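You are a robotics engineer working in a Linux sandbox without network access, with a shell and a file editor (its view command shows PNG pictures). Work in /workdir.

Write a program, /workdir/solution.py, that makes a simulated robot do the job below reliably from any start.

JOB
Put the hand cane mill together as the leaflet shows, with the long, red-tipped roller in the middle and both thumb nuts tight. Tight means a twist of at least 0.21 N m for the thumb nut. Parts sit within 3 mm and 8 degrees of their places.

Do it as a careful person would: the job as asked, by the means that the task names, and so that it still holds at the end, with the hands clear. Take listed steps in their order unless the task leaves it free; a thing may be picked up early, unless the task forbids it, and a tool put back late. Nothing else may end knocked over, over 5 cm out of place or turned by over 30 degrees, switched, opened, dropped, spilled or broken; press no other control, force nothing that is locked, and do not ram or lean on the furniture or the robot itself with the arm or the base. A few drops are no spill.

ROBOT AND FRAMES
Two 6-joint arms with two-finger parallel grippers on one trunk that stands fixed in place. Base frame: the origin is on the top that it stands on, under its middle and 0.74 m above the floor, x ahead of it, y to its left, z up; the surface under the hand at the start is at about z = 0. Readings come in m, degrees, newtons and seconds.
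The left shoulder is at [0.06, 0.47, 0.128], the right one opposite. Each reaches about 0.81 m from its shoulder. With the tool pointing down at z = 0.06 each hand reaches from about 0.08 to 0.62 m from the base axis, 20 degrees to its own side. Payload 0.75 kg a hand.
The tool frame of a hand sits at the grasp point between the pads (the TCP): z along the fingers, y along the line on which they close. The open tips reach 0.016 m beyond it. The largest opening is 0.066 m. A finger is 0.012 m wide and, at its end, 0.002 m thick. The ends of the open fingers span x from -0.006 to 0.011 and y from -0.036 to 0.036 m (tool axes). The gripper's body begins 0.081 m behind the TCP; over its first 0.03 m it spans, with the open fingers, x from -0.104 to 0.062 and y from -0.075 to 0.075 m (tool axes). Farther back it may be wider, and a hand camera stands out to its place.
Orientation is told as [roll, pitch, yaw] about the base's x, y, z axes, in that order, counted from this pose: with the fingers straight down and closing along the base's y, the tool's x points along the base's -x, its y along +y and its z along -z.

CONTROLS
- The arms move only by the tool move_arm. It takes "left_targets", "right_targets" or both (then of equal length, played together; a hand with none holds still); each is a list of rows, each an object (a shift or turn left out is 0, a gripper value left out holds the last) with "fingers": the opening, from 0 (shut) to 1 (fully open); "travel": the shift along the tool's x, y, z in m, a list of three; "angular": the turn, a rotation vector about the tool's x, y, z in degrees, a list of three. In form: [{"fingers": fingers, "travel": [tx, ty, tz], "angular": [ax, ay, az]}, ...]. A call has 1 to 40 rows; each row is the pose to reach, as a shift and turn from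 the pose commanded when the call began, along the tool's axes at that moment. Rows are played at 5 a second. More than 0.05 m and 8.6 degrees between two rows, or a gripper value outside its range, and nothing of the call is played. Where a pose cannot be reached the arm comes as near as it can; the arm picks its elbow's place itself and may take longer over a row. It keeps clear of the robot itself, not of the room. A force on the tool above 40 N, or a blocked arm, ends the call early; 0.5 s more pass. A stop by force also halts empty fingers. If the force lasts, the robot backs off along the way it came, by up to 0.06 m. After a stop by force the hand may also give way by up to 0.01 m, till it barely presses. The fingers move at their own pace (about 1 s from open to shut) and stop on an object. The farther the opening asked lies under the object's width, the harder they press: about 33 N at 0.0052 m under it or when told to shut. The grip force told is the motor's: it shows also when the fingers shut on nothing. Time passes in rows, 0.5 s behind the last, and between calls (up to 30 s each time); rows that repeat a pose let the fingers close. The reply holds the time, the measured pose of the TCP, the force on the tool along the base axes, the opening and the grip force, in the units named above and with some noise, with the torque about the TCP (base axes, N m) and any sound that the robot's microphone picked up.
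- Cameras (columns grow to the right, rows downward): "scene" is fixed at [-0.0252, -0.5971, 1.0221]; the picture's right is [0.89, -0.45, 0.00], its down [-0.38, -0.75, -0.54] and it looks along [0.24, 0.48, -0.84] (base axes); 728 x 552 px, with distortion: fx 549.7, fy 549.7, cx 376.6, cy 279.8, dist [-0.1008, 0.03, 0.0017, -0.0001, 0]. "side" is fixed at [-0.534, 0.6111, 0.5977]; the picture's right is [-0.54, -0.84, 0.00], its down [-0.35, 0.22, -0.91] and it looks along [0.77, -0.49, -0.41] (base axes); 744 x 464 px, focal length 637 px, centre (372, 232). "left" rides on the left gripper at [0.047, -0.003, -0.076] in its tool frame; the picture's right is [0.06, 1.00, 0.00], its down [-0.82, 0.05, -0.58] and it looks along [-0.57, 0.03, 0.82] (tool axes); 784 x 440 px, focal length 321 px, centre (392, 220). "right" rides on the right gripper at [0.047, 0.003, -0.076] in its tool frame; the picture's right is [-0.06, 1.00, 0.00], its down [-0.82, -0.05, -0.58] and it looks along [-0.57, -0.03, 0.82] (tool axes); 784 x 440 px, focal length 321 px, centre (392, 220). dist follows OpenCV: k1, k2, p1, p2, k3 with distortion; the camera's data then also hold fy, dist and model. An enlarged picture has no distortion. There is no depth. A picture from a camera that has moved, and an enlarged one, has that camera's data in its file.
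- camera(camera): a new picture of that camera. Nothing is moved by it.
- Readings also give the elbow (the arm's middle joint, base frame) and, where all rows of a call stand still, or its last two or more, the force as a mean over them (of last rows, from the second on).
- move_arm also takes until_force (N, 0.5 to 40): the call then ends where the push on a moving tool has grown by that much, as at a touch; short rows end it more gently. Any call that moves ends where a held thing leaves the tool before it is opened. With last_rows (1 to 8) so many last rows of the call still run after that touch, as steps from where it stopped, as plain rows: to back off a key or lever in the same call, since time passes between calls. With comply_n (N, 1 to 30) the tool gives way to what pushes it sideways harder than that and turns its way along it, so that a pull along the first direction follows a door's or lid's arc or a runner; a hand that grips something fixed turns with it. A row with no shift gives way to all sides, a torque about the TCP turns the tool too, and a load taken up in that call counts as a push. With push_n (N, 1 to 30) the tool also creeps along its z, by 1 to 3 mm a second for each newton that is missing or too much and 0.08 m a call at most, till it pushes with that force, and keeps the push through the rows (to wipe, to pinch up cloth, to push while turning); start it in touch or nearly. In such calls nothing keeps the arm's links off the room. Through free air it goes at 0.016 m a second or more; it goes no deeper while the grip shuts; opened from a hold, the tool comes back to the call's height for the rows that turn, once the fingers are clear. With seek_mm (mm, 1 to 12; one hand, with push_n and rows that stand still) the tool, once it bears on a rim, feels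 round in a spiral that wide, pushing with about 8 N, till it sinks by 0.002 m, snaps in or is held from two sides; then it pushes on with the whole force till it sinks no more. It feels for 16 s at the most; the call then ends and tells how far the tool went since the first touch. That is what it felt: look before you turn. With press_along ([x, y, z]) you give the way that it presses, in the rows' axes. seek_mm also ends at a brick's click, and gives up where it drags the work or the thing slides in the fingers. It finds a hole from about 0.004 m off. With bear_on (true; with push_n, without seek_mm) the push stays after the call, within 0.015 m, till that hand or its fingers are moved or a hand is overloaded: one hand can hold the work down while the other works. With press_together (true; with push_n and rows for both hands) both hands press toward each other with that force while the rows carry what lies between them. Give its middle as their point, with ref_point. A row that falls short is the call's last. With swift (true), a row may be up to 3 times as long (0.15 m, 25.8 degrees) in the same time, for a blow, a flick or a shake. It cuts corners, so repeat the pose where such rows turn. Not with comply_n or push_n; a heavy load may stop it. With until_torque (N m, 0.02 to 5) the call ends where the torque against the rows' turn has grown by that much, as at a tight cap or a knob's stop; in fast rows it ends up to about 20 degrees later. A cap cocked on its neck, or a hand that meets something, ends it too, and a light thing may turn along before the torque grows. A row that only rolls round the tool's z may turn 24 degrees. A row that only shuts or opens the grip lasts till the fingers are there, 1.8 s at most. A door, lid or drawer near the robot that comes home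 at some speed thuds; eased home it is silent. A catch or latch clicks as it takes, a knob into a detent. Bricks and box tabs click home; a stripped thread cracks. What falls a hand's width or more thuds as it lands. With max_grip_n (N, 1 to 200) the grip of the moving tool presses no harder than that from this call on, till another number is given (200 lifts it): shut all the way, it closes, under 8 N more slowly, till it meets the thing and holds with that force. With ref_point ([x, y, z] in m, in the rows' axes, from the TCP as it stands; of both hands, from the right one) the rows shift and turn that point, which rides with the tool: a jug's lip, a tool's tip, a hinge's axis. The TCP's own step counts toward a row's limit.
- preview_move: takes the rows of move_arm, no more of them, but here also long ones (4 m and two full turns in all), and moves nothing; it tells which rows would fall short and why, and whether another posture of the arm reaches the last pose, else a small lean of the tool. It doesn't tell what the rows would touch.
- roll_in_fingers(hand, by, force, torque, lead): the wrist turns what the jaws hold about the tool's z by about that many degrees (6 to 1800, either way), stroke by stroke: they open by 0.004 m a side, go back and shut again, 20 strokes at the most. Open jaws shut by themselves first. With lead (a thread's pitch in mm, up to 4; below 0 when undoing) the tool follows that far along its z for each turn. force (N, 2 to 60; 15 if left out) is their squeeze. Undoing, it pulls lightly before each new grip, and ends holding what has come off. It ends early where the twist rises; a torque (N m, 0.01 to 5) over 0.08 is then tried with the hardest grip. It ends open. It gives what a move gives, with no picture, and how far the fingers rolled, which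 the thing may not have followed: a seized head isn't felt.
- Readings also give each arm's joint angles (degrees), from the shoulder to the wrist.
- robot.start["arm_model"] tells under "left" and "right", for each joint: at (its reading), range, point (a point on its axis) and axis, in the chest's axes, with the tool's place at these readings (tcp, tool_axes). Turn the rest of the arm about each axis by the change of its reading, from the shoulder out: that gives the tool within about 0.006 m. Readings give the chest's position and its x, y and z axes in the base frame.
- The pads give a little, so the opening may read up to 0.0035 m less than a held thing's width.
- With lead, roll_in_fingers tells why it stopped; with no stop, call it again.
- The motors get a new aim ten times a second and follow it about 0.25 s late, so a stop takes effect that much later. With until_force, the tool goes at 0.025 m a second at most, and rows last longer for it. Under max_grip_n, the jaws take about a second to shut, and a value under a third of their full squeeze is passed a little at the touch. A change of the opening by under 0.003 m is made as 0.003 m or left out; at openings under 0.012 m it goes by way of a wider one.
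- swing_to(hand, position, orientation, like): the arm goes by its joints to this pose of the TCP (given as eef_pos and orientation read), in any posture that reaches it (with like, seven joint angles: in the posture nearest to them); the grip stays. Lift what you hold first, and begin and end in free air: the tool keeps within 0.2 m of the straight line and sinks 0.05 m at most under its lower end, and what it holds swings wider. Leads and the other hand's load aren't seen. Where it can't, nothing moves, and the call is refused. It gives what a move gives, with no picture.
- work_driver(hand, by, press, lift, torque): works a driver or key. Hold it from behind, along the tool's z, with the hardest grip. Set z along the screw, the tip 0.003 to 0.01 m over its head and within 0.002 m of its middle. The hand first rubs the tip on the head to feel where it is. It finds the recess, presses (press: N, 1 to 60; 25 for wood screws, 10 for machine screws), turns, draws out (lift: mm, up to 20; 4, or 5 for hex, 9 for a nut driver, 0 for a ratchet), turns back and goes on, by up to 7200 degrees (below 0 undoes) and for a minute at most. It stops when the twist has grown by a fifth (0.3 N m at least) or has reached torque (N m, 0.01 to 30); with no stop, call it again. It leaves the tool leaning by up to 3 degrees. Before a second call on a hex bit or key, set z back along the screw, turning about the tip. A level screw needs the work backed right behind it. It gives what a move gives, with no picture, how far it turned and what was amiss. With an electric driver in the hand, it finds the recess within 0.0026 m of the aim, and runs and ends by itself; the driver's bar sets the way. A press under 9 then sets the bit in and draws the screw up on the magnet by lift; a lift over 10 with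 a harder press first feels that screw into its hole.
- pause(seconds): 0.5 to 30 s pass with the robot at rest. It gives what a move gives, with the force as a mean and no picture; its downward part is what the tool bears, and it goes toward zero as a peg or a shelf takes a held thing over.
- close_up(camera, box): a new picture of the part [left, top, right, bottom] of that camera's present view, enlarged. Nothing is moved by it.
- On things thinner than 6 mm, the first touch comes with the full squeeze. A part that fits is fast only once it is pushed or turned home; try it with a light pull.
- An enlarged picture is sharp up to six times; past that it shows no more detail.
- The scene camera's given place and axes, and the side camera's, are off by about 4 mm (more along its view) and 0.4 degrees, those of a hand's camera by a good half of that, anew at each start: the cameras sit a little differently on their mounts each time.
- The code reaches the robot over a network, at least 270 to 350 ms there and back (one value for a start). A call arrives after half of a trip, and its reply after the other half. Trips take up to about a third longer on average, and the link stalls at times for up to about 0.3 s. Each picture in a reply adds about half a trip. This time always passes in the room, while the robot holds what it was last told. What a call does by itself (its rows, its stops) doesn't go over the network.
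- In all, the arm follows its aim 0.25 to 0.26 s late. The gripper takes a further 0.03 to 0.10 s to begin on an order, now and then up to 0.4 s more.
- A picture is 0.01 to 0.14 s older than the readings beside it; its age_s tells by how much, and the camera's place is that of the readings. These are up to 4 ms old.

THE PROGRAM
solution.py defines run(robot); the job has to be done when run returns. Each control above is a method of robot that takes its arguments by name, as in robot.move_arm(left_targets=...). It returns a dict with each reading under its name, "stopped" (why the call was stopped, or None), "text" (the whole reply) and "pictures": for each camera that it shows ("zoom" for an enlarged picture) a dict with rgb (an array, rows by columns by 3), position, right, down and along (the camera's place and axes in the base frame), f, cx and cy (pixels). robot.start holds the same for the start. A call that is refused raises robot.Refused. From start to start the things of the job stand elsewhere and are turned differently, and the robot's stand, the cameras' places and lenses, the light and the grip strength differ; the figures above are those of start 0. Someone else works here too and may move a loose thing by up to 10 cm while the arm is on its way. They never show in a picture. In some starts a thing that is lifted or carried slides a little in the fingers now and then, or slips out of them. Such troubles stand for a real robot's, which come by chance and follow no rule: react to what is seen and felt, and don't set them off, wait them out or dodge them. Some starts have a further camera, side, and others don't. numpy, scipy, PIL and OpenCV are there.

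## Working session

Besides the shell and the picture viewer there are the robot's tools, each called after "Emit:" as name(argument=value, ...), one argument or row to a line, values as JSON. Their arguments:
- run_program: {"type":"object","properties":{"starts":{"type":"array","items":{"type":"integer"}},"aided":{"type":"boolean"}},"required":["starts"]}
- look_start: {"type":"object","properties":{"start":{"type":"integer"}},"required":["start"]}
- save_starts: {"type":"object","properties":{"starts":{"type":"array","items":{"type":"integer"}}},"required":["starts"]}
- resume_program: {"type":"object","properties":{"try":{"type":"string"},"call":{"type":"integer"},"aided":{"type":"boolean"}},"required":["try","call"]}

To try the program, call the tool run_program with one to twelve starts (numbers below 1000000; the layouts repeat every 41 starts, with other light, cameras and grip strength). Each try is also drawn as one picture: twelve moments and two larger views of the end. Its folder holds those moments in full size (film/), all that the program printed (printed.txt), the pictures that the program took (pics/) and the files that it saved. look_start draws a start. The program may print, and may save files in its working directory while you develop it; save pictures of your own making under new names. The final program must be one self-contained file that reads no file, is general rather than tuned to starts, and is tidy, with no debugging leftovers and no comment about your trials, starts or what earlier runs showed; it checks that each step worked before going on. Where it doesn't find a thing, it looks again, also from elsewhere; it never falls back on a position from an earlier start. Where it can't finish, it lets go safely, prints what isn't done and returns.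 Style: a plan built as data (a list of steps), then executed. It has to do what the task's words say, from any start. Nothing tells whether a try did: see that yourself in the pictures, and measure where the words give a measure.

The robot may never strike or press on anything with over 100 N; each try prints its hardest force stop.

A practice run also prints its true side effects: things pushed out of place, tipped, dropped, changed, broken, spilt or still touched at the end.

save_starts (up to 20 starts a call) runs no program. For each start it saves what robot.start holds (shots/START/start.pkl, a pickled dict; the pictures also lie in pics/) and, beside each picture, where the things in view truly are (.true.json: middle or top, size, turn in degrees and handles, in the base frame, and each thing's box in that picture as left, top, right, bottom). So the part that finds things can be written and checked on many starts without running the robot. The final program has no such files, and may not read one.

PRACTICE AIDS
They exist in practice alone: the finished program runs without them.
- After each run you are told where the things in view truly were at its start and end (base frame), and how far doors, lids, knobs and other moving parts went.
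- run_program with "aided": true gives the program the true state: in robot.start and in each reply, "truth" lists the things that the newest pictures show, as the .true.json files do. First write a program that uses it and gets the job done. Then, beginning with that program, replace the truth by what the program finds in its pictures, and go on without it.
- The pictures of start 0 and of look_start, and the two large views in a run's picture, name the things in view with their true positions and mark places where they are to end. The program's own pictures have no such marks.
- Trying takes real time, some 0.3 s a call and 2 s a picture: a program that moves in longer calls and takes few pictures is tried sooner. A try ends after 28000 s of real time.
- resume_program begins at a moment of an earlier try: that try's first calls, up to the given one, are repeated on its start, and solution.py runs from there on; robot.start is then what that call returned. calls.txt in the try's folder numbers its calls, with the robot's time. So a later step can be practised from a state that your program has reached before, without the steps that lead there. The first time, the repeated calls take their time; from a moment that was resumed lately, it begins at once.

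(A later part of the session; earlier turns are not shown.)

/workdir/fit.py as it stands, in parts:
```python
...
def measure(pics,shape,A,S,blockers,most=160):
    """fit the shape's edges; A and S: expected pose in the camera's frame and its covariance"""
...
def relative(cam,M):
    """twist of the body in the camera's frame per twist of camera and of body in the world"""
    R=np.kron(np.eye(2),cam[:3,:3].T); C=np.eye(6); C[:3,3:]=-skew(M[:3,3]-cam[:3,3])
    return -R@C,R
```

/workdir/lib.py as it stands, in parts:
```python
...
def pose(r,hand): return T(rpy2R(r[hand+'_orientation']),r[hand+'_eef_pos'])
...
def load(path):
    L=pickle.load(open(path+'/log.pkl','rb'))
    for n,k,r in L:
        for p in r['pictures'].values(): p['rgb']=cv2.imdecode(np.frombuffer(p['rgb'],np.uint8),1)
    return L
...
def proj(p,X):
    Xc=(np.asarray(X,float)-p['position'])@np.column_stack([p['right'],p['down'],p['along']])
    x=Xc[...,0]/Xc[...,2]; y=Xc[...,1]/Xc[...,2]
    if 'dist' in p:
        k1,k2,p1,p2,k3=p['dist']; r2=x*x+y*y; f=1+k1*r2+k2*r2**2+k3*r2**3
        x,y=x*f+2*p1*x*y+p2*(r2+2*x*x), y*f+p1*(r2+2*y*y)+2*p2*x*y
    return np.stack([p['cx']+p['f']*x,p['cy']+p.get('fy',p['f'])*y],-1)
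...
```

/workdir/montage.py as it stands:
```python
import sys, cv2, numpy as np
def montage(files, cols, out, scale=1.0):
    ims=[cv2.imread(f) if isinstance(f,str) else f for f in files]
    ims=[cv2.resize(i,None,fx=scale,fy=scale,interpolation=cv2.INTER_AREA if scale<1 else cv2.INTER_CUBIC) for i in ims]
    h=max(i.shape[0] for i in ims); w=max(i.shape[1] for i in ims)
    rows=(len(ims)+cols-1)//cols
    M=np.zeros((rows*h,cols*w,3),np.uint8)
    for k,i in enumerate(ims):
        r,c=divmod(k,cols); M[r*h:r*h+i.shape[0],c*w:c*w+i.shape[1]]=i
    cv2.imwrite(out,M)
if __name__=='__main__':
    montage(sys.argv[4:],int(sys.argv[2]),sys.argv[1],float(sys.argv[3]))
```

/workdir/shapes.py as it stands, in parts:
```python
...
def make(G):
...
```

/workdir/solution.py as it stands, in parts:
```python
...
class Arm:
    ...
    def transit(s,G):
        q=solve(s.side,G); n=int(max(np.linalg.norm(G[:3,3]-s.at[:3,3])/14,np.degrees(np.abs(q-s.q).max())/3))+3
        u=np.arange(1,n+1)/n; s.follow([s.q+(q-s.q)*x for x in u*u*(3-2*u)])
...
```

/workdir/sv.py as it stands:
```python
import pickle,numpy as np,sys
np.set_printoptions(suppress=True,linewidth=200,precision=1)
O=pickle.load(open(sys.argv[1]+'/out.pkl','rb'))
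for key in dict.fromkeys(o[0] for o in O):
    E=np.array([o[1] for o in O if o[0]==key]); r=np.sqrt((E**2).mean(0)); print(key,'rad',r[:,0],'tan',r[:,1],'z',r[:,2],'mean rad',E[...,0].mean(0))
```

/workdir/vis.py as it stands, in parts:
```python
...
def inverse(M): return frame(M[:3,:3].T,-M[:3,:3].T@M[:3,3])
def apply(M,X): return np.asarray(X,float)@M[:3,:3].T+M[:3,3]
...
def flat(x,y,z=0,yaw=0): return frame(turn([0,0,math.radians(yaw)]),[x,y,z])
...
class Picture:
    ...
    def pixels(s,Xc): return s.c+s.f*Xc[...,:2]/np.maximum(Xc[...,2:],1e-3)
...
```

Emit:
run_program(
  starts=[3],
  aided=true,
)

```text
start 3: the program crashed; ended at 8 s after 4 calls; force stops 0; side effects: none; picture: runs/016_start3/film.png
truly, at the start (base frame, m): bronze bush middle [0.337, 0.299, 0.009], turned -28.0 degrees; short roller middle [0.51, 0.262, 0.064], turned -41.0 degrees; gear middle [0.114, -0.116, 0.011], turned -138.0 degrees; bronze bush middle [0.1, -0.031, 0.009], turned 95.0 degrees; long roller middle [0.29, 0.158, 0.075], turned 177.0 degrees; gear middle [0.382, -0.231, 0.011], turned -100.0 degrees; bronze bush middle [0.191, 0.099, 0.009], turned 44.0 degrees; short roller middle [0.277, 0.445, 0.064], turned 122.0 degrees; gear middle [0.187, -0.405, 0.011], turned -5.0 degrees; spacer tube middle [0.425, 0.175, 0.062], turned -90.0 degrees; spacer tube middle [0.425, 0.125, 0.062], turned -90.0 degrees; bridge plate middle [0.434, -0.048, 0.006], turned -79.0 degrees; crank middle [0.194, -0.053, 0.037], turned 77.0 degrees; thumb nut middle [0.197, -0.198, 0.009], turned -109.0 degrees; thumb nut middle [0.46, -0.384, 0.009], turned -144.0 degrees; draining block middle [0.425, 0.265, 0.02], turned -90.0 degrees
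truly, at the end (base frame, m): bronze bush middle [0.337, 0.299, 0.009], turned -28.0 degrees; short roller middle [0.51, 0.262, 0.064], turned -41.0 degrees; gear middle [0.114, -0.116, 0.011], turned -138.0 degrees; bronze bush middle [0.1, -0.031, 0.009], turned 95.0 degrees; long roller middle [0.29, 0.158, 0.075], turned 177.0 degrees; gear middle [0.382, -0.231, 0.011], turned -100.0 degrees; bronze bush middle [0.191, 0.099, 0.009], turned 44.0 degrees; short roller middle [0.277, 0.445, 0.064], turned 122.0 degrees; gear middle [0.187, -0.405, 0.011], turned -5.0 degrees; spacer tube middle [0.425, 0.175, 0.062], turned -90.0 degrees; spacer tube middle [0.425, 0.125, 0.062], turned -90.0 degrees; bridge plate middle [0.434, -0.048, 0.006], turned -79.0 degrees; crank middle [0.194, -0.053, 0.037], turned 77.0 degrees; thumb nut middle [0.197, -0.198, 0.009], turned -109.0 degrees; thumb nut middle [0.46, -0.384, 0.009], turned -144.0 degrees; leaflet middle [0.621, -0.053, 0.133], turned -94.0 degrees
Traceback (most recent call last):
  File "solution.py", line 33, in run
    a.transit(frame(R,p+[0,0,80]))
    ~~~~~~~~~^^^^^^^^^^^^^^^^^^^^^
  File "solution.py", line 23, in transit
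    u=np.arange(1,n+1)/n; s.follow([s.q+(q-s.q)*x for x in u*u*(3-2*u)])
                          ~~~~~~~~^^^^^^^^^^^^^^^^^^^^^^^^^^^^^^^^^^^^^^
  File "solution.py", line 20, in follow
    s.take(s.robot.move_arm(**{s.h+'_targets':rows})); s.cmd=P[-1]; s.bias+=s.gain*(s.q-q)
           ~~~~~~~~~~~~~~~~^^^^^^^^^^^^^^^^^^^^^^^^^
Refused: the rows must be a list of 1 to 40 entries
```

```bash
cd /workdir && python3 sv.py runs/016_start3
```

```text
Traceback (most recent call last):
  File "/workdir/sv.py", line 3, in <module>
    O=pickle.load(open(sys.argv[1]+'/out.pkl','rb'))
                  ~~~~^^^^^^^^^^^^^^^^^^^^^^^^^^^^^
FileNotFoundError: [Errno 2] No such file or directory: 'runs/016_start3/out.pkl'
```

```bash
cd /workdir && sed -i 's/n=int(max(np.linalg.norm(G\[:3,3\]-s.at\[:3,3\])\/14,np.degrees(np.abs(q-s.q).max())\/3))+3/n=min(36,int(max(np.linalg.norm(G[:3,3]-s.at[:3,3])\/14,np.degrees(np.abs(q-s.q).max())\/3))+3)/' solution.py && grep -c "min(36" solution.py
```

```text
1
```

Emit:
run_program(
  starts=[3],
  aided=true,
)

```text
start 3: the program ran to its end; ended at 844 s after 387 calls; force stops 0; side effects: none; picture: runs/017_start3/film.png
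truly, at the start (base frame, m): bronze bush middle [0.337, 0.299, 0.009], turned -28.0 degrees; short roller middle [0.51, 0.262, 0.064], turned -41.0 degrees; gear middle [0.114, -0.116, 0.011], turned -138.0 degrees; bronze bush middle [0.1, -0.031, 0.009], turned 95.0 degrees; long roller middle [0.29, 0.158, 0.075], turned 177.0 degrees; gear middle [0.382, -0.231, 0.011], turned -100.0 degrees; bronze bush middle [0.191, 0.099, 0.009], turned 44.0 degrees; short roller middle [0.277, 0.445, 0.064], turned 122.0 degrees; gear middle [0.187, -0.405, 0.011], turned -5.0 degrees; spacer tube middle [0.425, 0.175, 0.062], turned -90.0 degrees; spacer tube middle [0.425, 0.125, 0.062], turned -90.0 degrees; bridge plate middle [0.434, -0.048, 0.006], turned -79.0 degrees; crank middle [0.194, -0.053, 0.037], turned 77.0 degrees; thumb nut middle [0.197, -0.198, 0.009], turned -109.0 degrees; thumb nut middle [0.46, -0.384, 0.009], turned -144.0 degrees; draining block middle [0.425, 0.265, 0.02], turned -90.0 degrees
truly, at the end (base frame, m): bronze bush middle [0.337, 0.299, 0.009], turned -28.0 degrees; short roller middle [0.51, 0.262, 0.064], turned -41.0 degrees; gear middle [0.114, -0.116, 0.011], turned -138.0 degrees; bronze bush middle [0.1, -0.031, 0.009], turned 95.0 degrees; long roller middle [0.29, 0.158, 0.075], turned 177.0 degrees; gear middle [0.382, -0.231, 0.011], turned -100.0 degrees; bronze bush middle [0.191, 0.099, 0.009], turned 44.0 degrees; short roller middle [0.277, 0.445, 0.064], turned 122.0 degrees; gear middle [0.187, -0.405, 0.011], turned -5.0 degrees; spacer tube middle [0.425, 0.175, 0.062], turned -90.0 degrees; spacer tube middle [0.425, 0.125, 0.062], turned -90.0 degrees; bridge plate middle [0.434, -0.048, 0.006], turned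 -79.0 degrees; crank middle [0.194, -0.053, 0.037], turned 77.0 degrees; thumb nut middle [0.197, -0.198, 0.009], turned -109.0 degrees; thumb nut middle [0.46, -0.384, 0.009], turned -144.0 degrees; leaflet middle [0.621, -0.053, 0.133], turned -94.0 degrees
```

```bash
cd /workdir && python3 sv.py runs/017_start3
```

```text
(0, False, 1) rad [1.6 0.9 0.9 1.2 2.  0.4 0.5] tan [0.8 0.6 0.7 0.4 0.4 0.6 0.6] z [6.5 3.3 3.5 3.1 5.2 2.3 4.7] mean rad [ 0.7 -0.3 -0.4 -0.7  1.5  0.1 -0.2]
(0.6, False, 0.7) rad [0.7 0.8 0.8 0.9 0.8 0.6 0.6] tan [0.4 0.3 0.2 0.3 0.4 0.3 0.3] z [3.8 1.3 1.5 2.3 2.6 1.9 2.2] mean rad [ 0.2  0.4 -0.2 -0.5  0.3 -0.1 -0.2]
(1, False, 0.7) rad [1.2 0.5 0.8 0.9 0.7 0.6 0.5] tan [0.4 0.6 0.2 0.6 0.4 0.3 0.4] z [2.4 2.7 1.4 1.7 0.9 1.8 2.1] mean rad [-0.7 -0.   0.4 -0.2 -0.2 -0.2  0.3]
(0.6, True, 0.7) rad [1.3 0.5 1.2 0.7 0.7 0.6 0.8] tan [0.5 0.4 0.5 0.6 0.2 0.4 0.5] z [4.7 2.9 1.5 2.5 2.2 1.3 3.1] mean rad [ 0.4  0.2 -0.5  0.1  0.   0.3  0.1]
(1, True, 0.7) rad [0.5 0.9 0.7 0.8 0.9 0.7 0.7] tan [0.4 0.3 0.4 0.6 0.4 0.4 0.5] z [2.1 3.2 2.4 2.3 1.  1.2 1.1] mean rad [-0.3  0.5 -0.1 -0.  -0.4  0.3 -0.6]
(1, True, 0.4) rad [0.9 0.5 0.7 0.4 0.6 0.8 0.9] tan [0.4 0.3 0.3 0.3 0.4 0.5 0.3] z [1.  0.7 1.9 0.8 0.9 1.5 1.6] mean rad [-0.3 -0.2  0.5 -0.1  0.2 -0.1 -0.4]
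```

```bash
cd /workdir
cat runs/011_start2/solution.py | head -40; python3 - <<'E'
import lib
L=lib.load('runs/011_start2')
for i,(n,k,r) in enumerate(L):
    if n in('camera','close_up'): print(i,n,k)
    elif 'left_eef_pos' in r: print(i,n,r['left_eef_pos'],r['left_orientation'],r['right_eef_pos'],r['right_orientation'],r['left_finger_gap'],r['right_finger_gap'])
E
```

```text
import sys; sys.path.insert(0,'/workdir')
from lib import *
def run(robot):
    R=Rec(robot)
    R.swing_to(hand='right',position=[0.3,-0.3,0.2],orientation=[0,0,0])
    for yaw in (0,90):
        R.swing_to(hand='right',position=[0.3,-0.3,0.15],orientation=[0,0,yaw])
        p=robot.start['pictures']['side']; H,W=p['rgb'].shape[:2]
        z=2.3; u=proj(p,[0.3,-0.3,0.2]); w=W/z/2; hh=H/z/2; x=np.clip(u[0],w,W-w); y=np.clip(u[1],hh,H-hh)
        R.close_up(camera='side',box=[x-w,y-hh,x+w,y+hh])
    for f in (0.45,0.18,0):
        R.move_arm(right_targets=[{'fingers':f}]*3); R.camera(camera='right')
    R.close_up(camera='side',box=[x-w,y-hh,x+w,y+hh])
    R.save()
0 start [0.3491, 0.379, 0.2764] [0.0, 0.4, 0.0] [0.3002, -0.4702, 0.3262] [0.1, 0.5, -0.2] 0.066 0.066
1 swing_to [0.3491, 0.379, 0.2765] [0.0, 0.4, 0.0] [0.3009, -0.3014, 0.2016] [-0.1, 0.0, 0.0] 0.066 0.066
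2 swing_to [0.3492, 0.379, 0.2765] [0.0, 0.3, 0.0] [0.3005, -0.3003, 0.1517] [-0.1, 0.0, 0.0] 0.066 0.066
3 close_up {'camera': 'side', 'box': [np.float64(285.78072527899405), np.float64(199.2449382844572), np.float64(609.2589861485593), np.float64(400.9840687192398)]}
4 swing_to [0.3493, 0.379, 0.2766] [0.0, 0.3, 0.0] [0.3, -0.3004, 0.1501] [0.1, 0.1, 89.7] 0.066 0.066
5 close_up {'camera': 'side', 'box': [np.float64(285.78072527899405), np.float64(199.2449382844572), np.float64(609.2589861485593), np.float64(400.9840687192398)]}
6 move_arm [0.3494, 0.379, 0.2767] [0.0, 0.3, 0.0] [0.2998, -0.3004, 0.1491] [0.3, 0.2, 89.8] 0.066 0.03
7 camera {'camera': 'right'}
8 move_arm [0.3494, 0.379, 0.2766] [0.0, 0.3, 0.0] [0.2995, -0.3, 0.1488] [0.4, 0.1, 89.7] 0.066 0.0119
9 camera {'camera': 'right'}
10 move_arm [0.3493, 0.3791, 0.2764] [0.0, 0.3, 0.0] [0.2996, -0.3005, 0.1484] [0.3, 0.2, 89.8] 0.066 0.0
11 camera {'camera': 'right'}
12 close_up {'camera': 'side', 'box': [np.float64(285.78072527899405), np.float64(199.2449382844572), np.float64(609.2589861485593), np.float64(400.9840687192398)]}
```

```bash
cd /workdir && python3 - <<'E'
import lib,cv2,numpy as np
from montage import montage
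L=lib.load('runs/011_start2')
ims=[]
for i in (3,5,12):
    p=L[i][2]['pictures']['zoom']; im=(255*(p['rgb'][...,::-1]/255.)**.55).astype(np.uint8); M=lib.pose(L[i-1 if i<12 else 10][2],'right')
    for ax,c in ((0,(0,0,255)),(1,(0,200,0))):
        for z in (0,-.081,-.2):
            for v in (-.1,-.05,0,.05,.1):
                X=np.array([0,0,z]); X[ax]=v; u=lib.proj(p,M[:3,:3]@X+M[:3,3]); cv2.circle(im,tuple(map(int,u)),4 if v>0 else 2,c,-1)
    ims.append(im)
ims.append((255*(L[9][2]['pictures']['right']['rgb'][...,::-1]/255.)**.55).astype(np.uint8))
montage(ims,2,'tmp/m.png')
E
```

```text
(no output)
```

View /workdir/tmp/m.png

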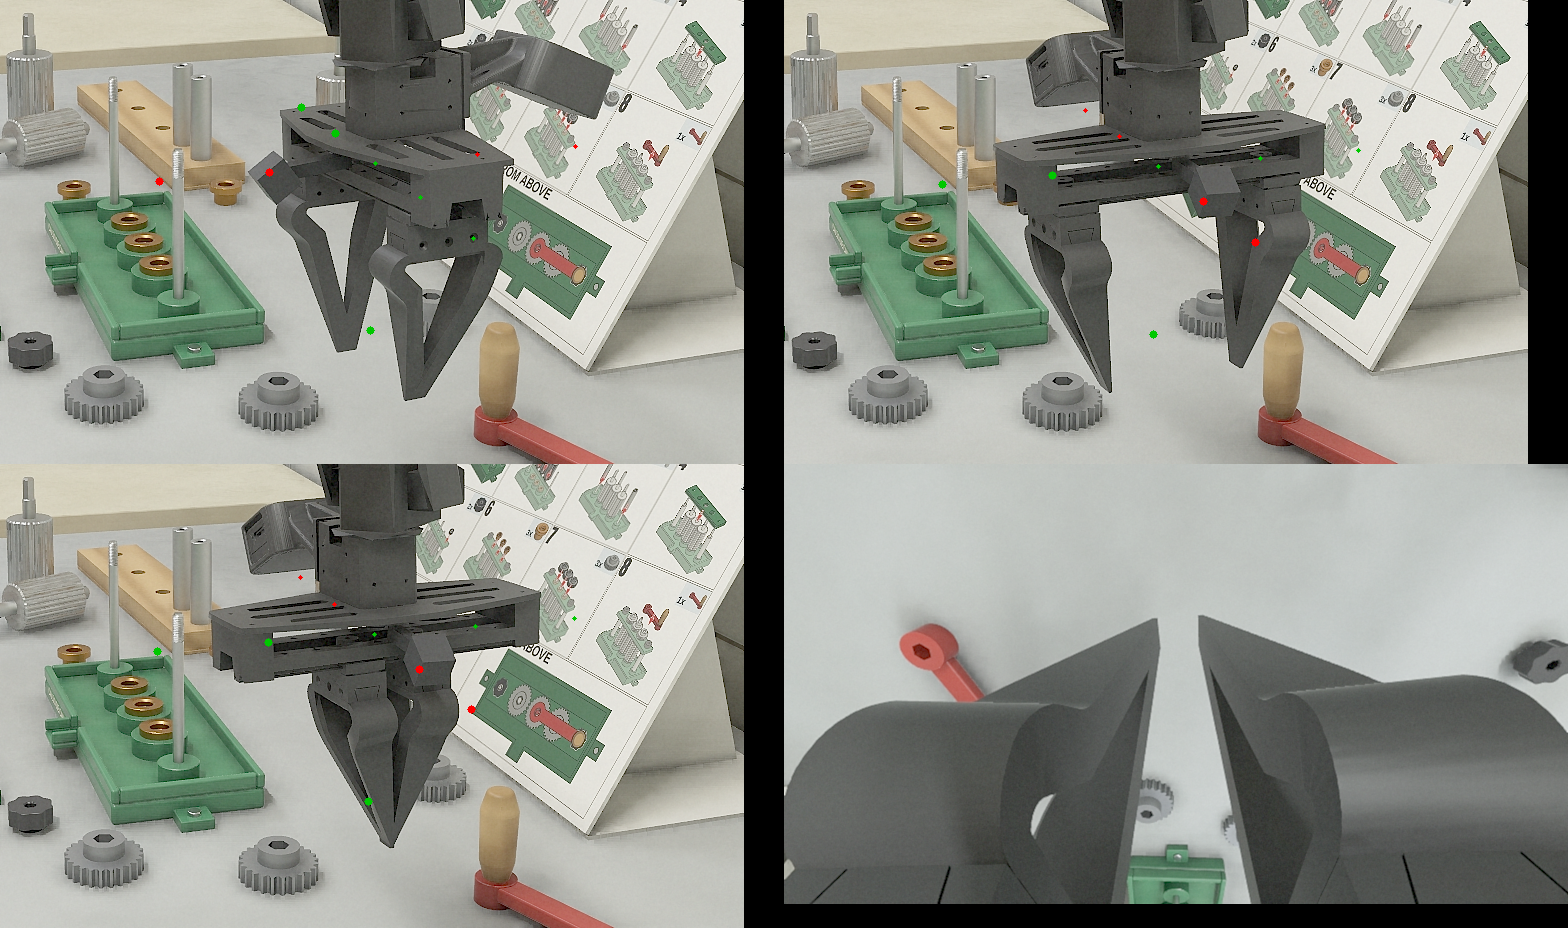

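```bash
cd /workdir && python3 - <<'E'
import pickle,json,glob,numpy as np,lib,cv2
from montage import montage
ims=[]
for s in range(30):
    st=pickle.load(open(f'shots/{s}/start.pkl','rb')); th={}
    for f in glob.glob(f'shots/{s}/pics/*.true.json'):
        j=json.load(open(f)); j=j if isinstance(j,list) else j.get('things',j)
        for t in j: th[(t['name'],tuple(t['centre']))]=t
    g=lambda n:[(np.round(np.array(t['centre'][:2])*1000).astype(int).tolist(),t['yaw']) for t in th.values() if t['name']==n]
    e=max(np.abs(lib.fk(h,lib.q6(st,h))-lib.pose(st,h))[:3,3].max() for h in ('left','right'))*1000
    print(s,round(e,1),'blk',g('draining block'),'leaf',g('leaflet'),'tilt',[(t['name'][:6],t['tilt'],round(t['centre'][2]*1000)) for t in th.values() if t['tilt']>3 and t['name']!='leaflet'],set(t['name'] for t in th.values())-{'draining block','leaflet','gear','crank','thumb nut','bronze bush','short roller','long roller','spacer tube','bridge plate'})
    if s==0: print([t for t in th.values() if t['name']=='leaflet'])
    if s in (1,4,5,8,10,12,14,16,20): ims.append(cv2.resize(st['pictures']['side']['rgb'][...,::-1],(520,340),interpolation=cv2.INTER_AREA))
montage(ims,3,'tmp/m.png')
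E
```

```text
0 0.6 blk [([425, 265], -90.0)] leaf [] tilt [] set()
[]
1 0.6 blk [([411, 278], -92.0)] leaf [] tilt [('short ', 90, 24)] set()
2 0.6 blk [([399, 522], -85.0)] leaf [] tilt [('long r', 90, 24), ('bronze', 69, 12)] set()
3 0.5 blk [([425, 265], -90.0)] leaf [] tilt [] set()
4 0.4 blk [([409, 136], -86.0)] leaf [] tilt [] set()
5 0.6 blk [([455, 369], -90.0)] leaf [] tilt [] set()
6 0.6 blk [([425, 315], -90.0)] leaf [] tilt [('short ', 90, 24), ('bronze', 180, 9), ('long r', 90, 24)] set()
7 0.4 blk [([436, 379], -92.0)] leaf [] tilt [('long r', 90, 24)] set()
8 0.8 blk [([443, 291], -89.0)] leaf [] tilt [] set()
9 0.5 blk [([435, 505], -102.0)] leaf [] tilt [('short ', 90, 24), ('short ', 90, 24)] set()
10 1.0 blk [([425, 165], -90.0)] leaf [] tilt [] set()
11 0.5 blk [([425, 365], -90.0)] leaf [] tilt [] set()
12 0.5 blk [([375, 315], -90.0)] leaf [] tilt [] set()
13 0.3 blk [([325, 265], -90.0)] leaf [] tilt [('short ', 90, 24)] set()
14 0.5 blk [([436, 366], -87.0)] leaf [] tilt [] set()
15 0.2 blk [([427, 293], -89.0)] leaf [] tilt [('long r', 90, 24)] set()
16 0.7 blk [([340, 143], -90.0)] leaf [] tilt [] set()
17 0.7 blk [([425, 265], -90.0)] leaf [] tilt [] set()
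18 0.8 blk [([425, 165], -90.0)] leaf [] tilt [('short ', 90, 24)] set()
19 0.3 blk [([425, 265], -90.0)] leaf [] tilt [] set()
20 0.6 blk [([375, 265], -90.0)] leaf [] tilt [] set()
21 0.9 blk [([421, 137], -83.0)] leaf [([633, -177], -89.0)] tilt [('long r', 90, 24)] set()
22 0.6 blk [([387, 263], -92.0)] leaf [] tilt [] set()
23 0.6 blk [([400, 267], -89.0)] leaf [] tilt [] set()
24 0.6 blk [([457, 356], -91.0)] leaf [] tilt [('short ', 90, 24)] set()
25 0.5 blk [([387, 148], -78.0)] leaf [] tilt [('long r', 90, 24)] set()
26 0.7 blk [([399, 291], -86.0)] leaf [] tilt [('short ', 90, 24)] set()
27 0.2 blk [([413, 379], -88.0)] leaf [] tilt [] set()
28 0.8 blk [([425, 315], -90.0)] leaf [] tilt [] set()
29 0.4 blk [([379, 321], -90.0)] leaf [] tilt [] set()
```

View /workdir/tmp/m.png

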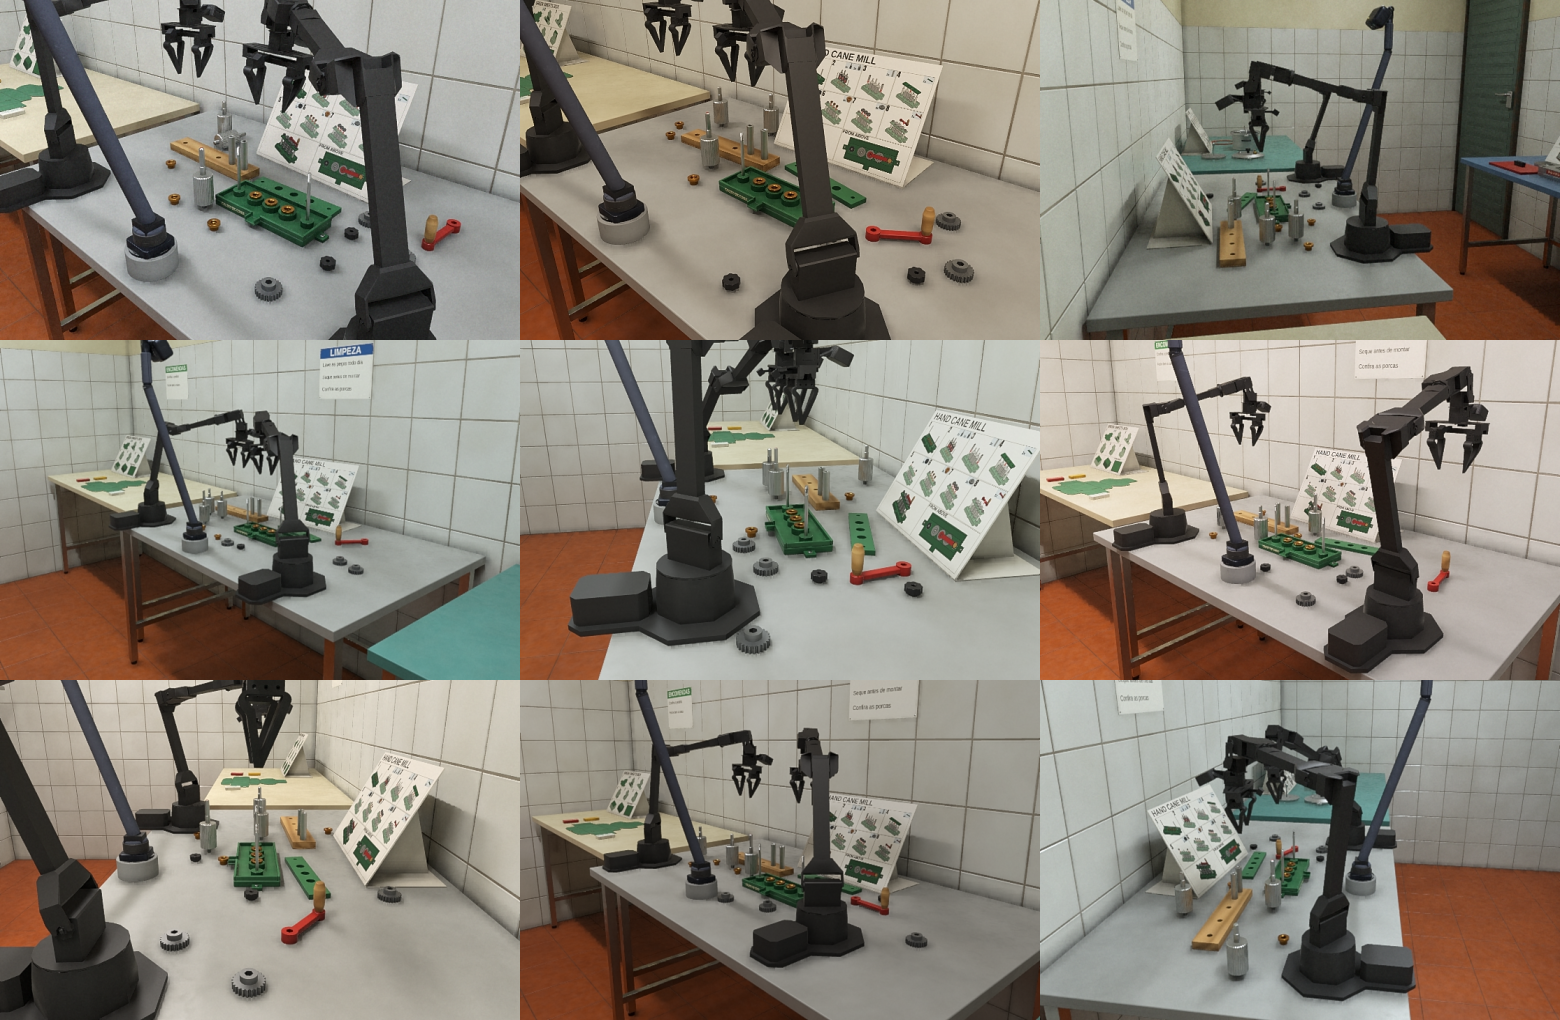

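```bash
cd /workdir && python3 - <<'E'
import lib,cv2,numpy as np,json
from montage import montage
print(json.load(open('shots/21/pics/000_left.true.json')).__repr__()[:10])
import glob
for f in glob.glob('shots/21/pics/*.true.json'):
    j=json.load(open(f)); j=j if isinstance(j,list) else j.get('things',j)
    for t in j:
        if t['name']=='leaflet': print(t)
L=lib.load('runs/007_start2')
Z=[r['pictures']['zoom'] for n,k,r in L if n=='close_up']
print(len(Z),[round(z['f']) for z in Z])
montage([cv2.putText(z['rgb'][...,::-1].copy(),str(i),(10,50),0,2,(255,0,0),3) for i,z in enumerate(Z)],5,'tmp/m.png',0.4)
E
```

```text
{'time_s':
{'name': 'leaflet', 'centre': [0.633, -0.177, 0.133], 'size': [0.42, 0.193, 0.265], 'yaw': -89.0, 'tilt': 0, 'foot_top_z': [0.0, 0.265], 'box': [405, 73, 629, 265]}
{'name': 'leaflet', 'centre': [0.633, -0.177, 0.133], 'size': [0.42, 0.193, 0.265], 'yaw': -89.0, 'tilt': 0, 'foot_top_z': [0.0, 0.265], 'box': [20, 260, 263, 509]}
{'name': 'leaflet', 'centre': [0.633, -0.177, 0.133], 'size': [0.42, 0.193, 0.265], 'yaw': -89.0, 'tilt': 0, 'foot_top_z': [0.0, 0.265], 'box': [206, 247, 596, 440]}
{'name': 'leaflet', 'centre': [0.633, -0.177, 0.133], 'size': [0.42, 0.193, 0.265], 'yaw': -89.0, 'tilt': 0, 'foot_top_z': [0.0, 0.265], 'box': [24, 251, 371, 440]}
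17 [641, 641, 641, 1603, 802, 641, 802, 802, 705, 1282, 1282, 1282, 1282, 1603, 1603, 641, 641]
```

View /workdir/tmp/m.png

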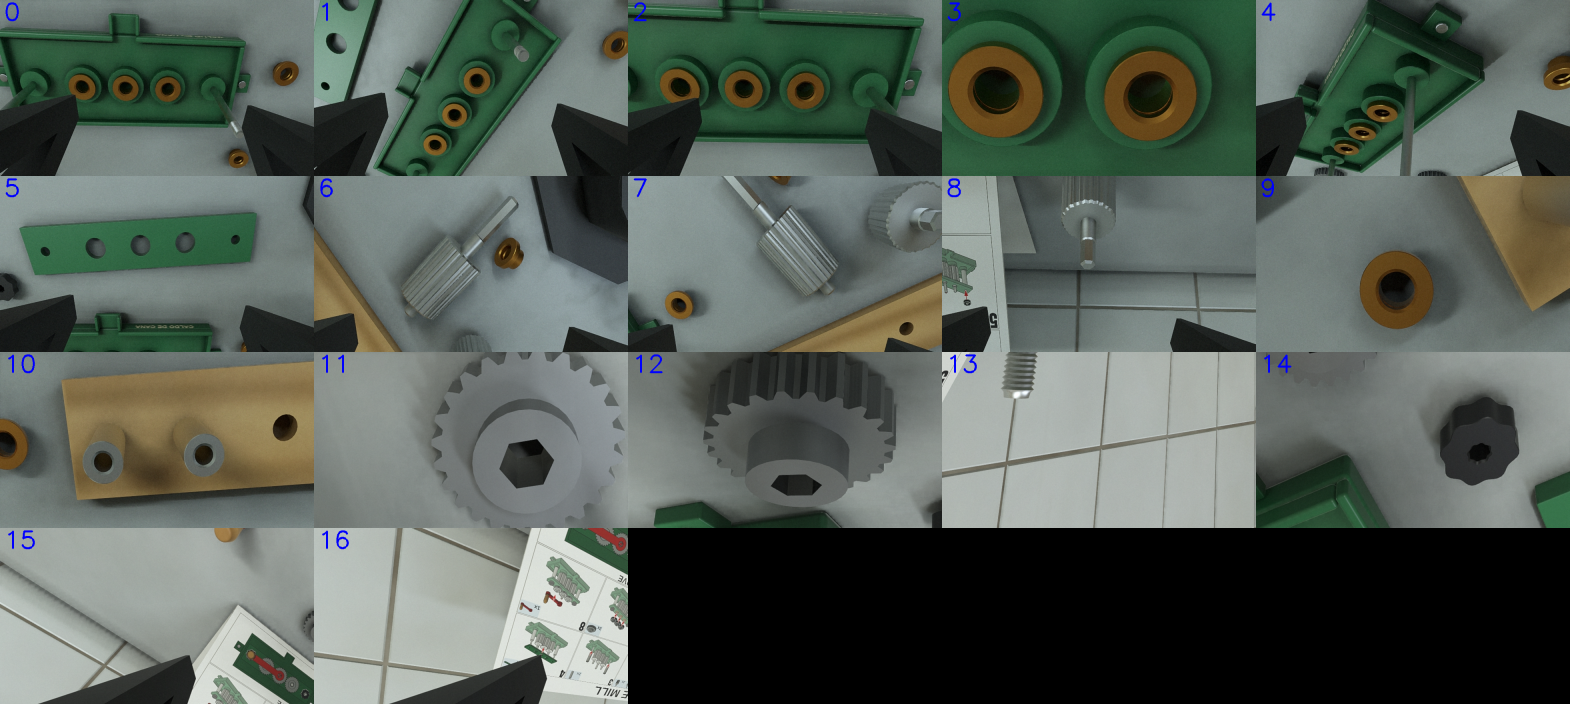

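```bash
cd /workdir && cat > rect.py <<'E'
import lib,shapes
from fit import *
from montage import montage
S=shapes.make(shapes.G)
L=lib.load('runs/007_start2'); truth=L[0][2]['truth']
Z=[Picture(r['pictures']['zoom']) for n,k,r in L if n=='close_up']
def rectify(pic,A,z,R=28,k=9):
    g=(np.arange(2*R*k)-R*k+.5)/k; X=np.dstack([*np.meshgrid(g,-g),np.full((len(g),)*2,z)]); U=pic.pixels(apply(A,X))
    im=cv2.remap(pic.rgb[...,::-1].copy(),U.astype(np.float32),None,cv2.INTER_CUBIC); im=cv2.normalize(im,None,0,255,cv2.NORM_MINMAX)
    for v in range(-25,26,5): cv2.circle(im,(R*k+v*k,R*k),1,(0,0,255),-1); cv2.circle(im,(R*k,R*k+v*k),1,(0,0,255),-1)
    return im
ims=[]
for i,name,zs in ((11,'gear',(12,22)),(14,'thumb nut',(17,))):
    pic=Z[i]; best=None
    for t in truth:
        if t['name']!=name: continue
        M=flat(*np.array(t['centre'][:2])*1000,0,t['yaw']); Bc,Bb=relative(pic.read,M)
        for r in range(4):
            m=measure([pic],S[name],inverse(pic.read)@M,Bc@np.diag(np.array([8,8,8,.06,.06,.06])**2)@Bc.T,[])
            if m and (not best or m['support']>best['support']): best=m
    print(name,best['support'],best['z'])
    ims+=[rectify(pic,best['A'],z) for z in zs]
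ims.append(Z[13].rgb[:220,:400,::-1].repeat(2,0).repeat(2,1)[:,200:704]); ims.append(Z[8].rgb[:250,250:500,::-1].repeat(2,0).repeat(2,1)); ims.append(Z[7].rgb[100:350,350:600,::-1].repeat(2,0).repeat(2,1))
montage(ims,3,'tmp/m.png')
E
python3 rect.py
```

```text
gear 0.6691320006209245 [ 1.2707097   0.35463007 -0.9195876  -0.45973818  0.18010824  0.84096452]
thumb nut 0.6145714279168494 [ 1.34984016  0.52746801 -0.5060179  -0.29862843 -2.36321397  0.17370777]
```

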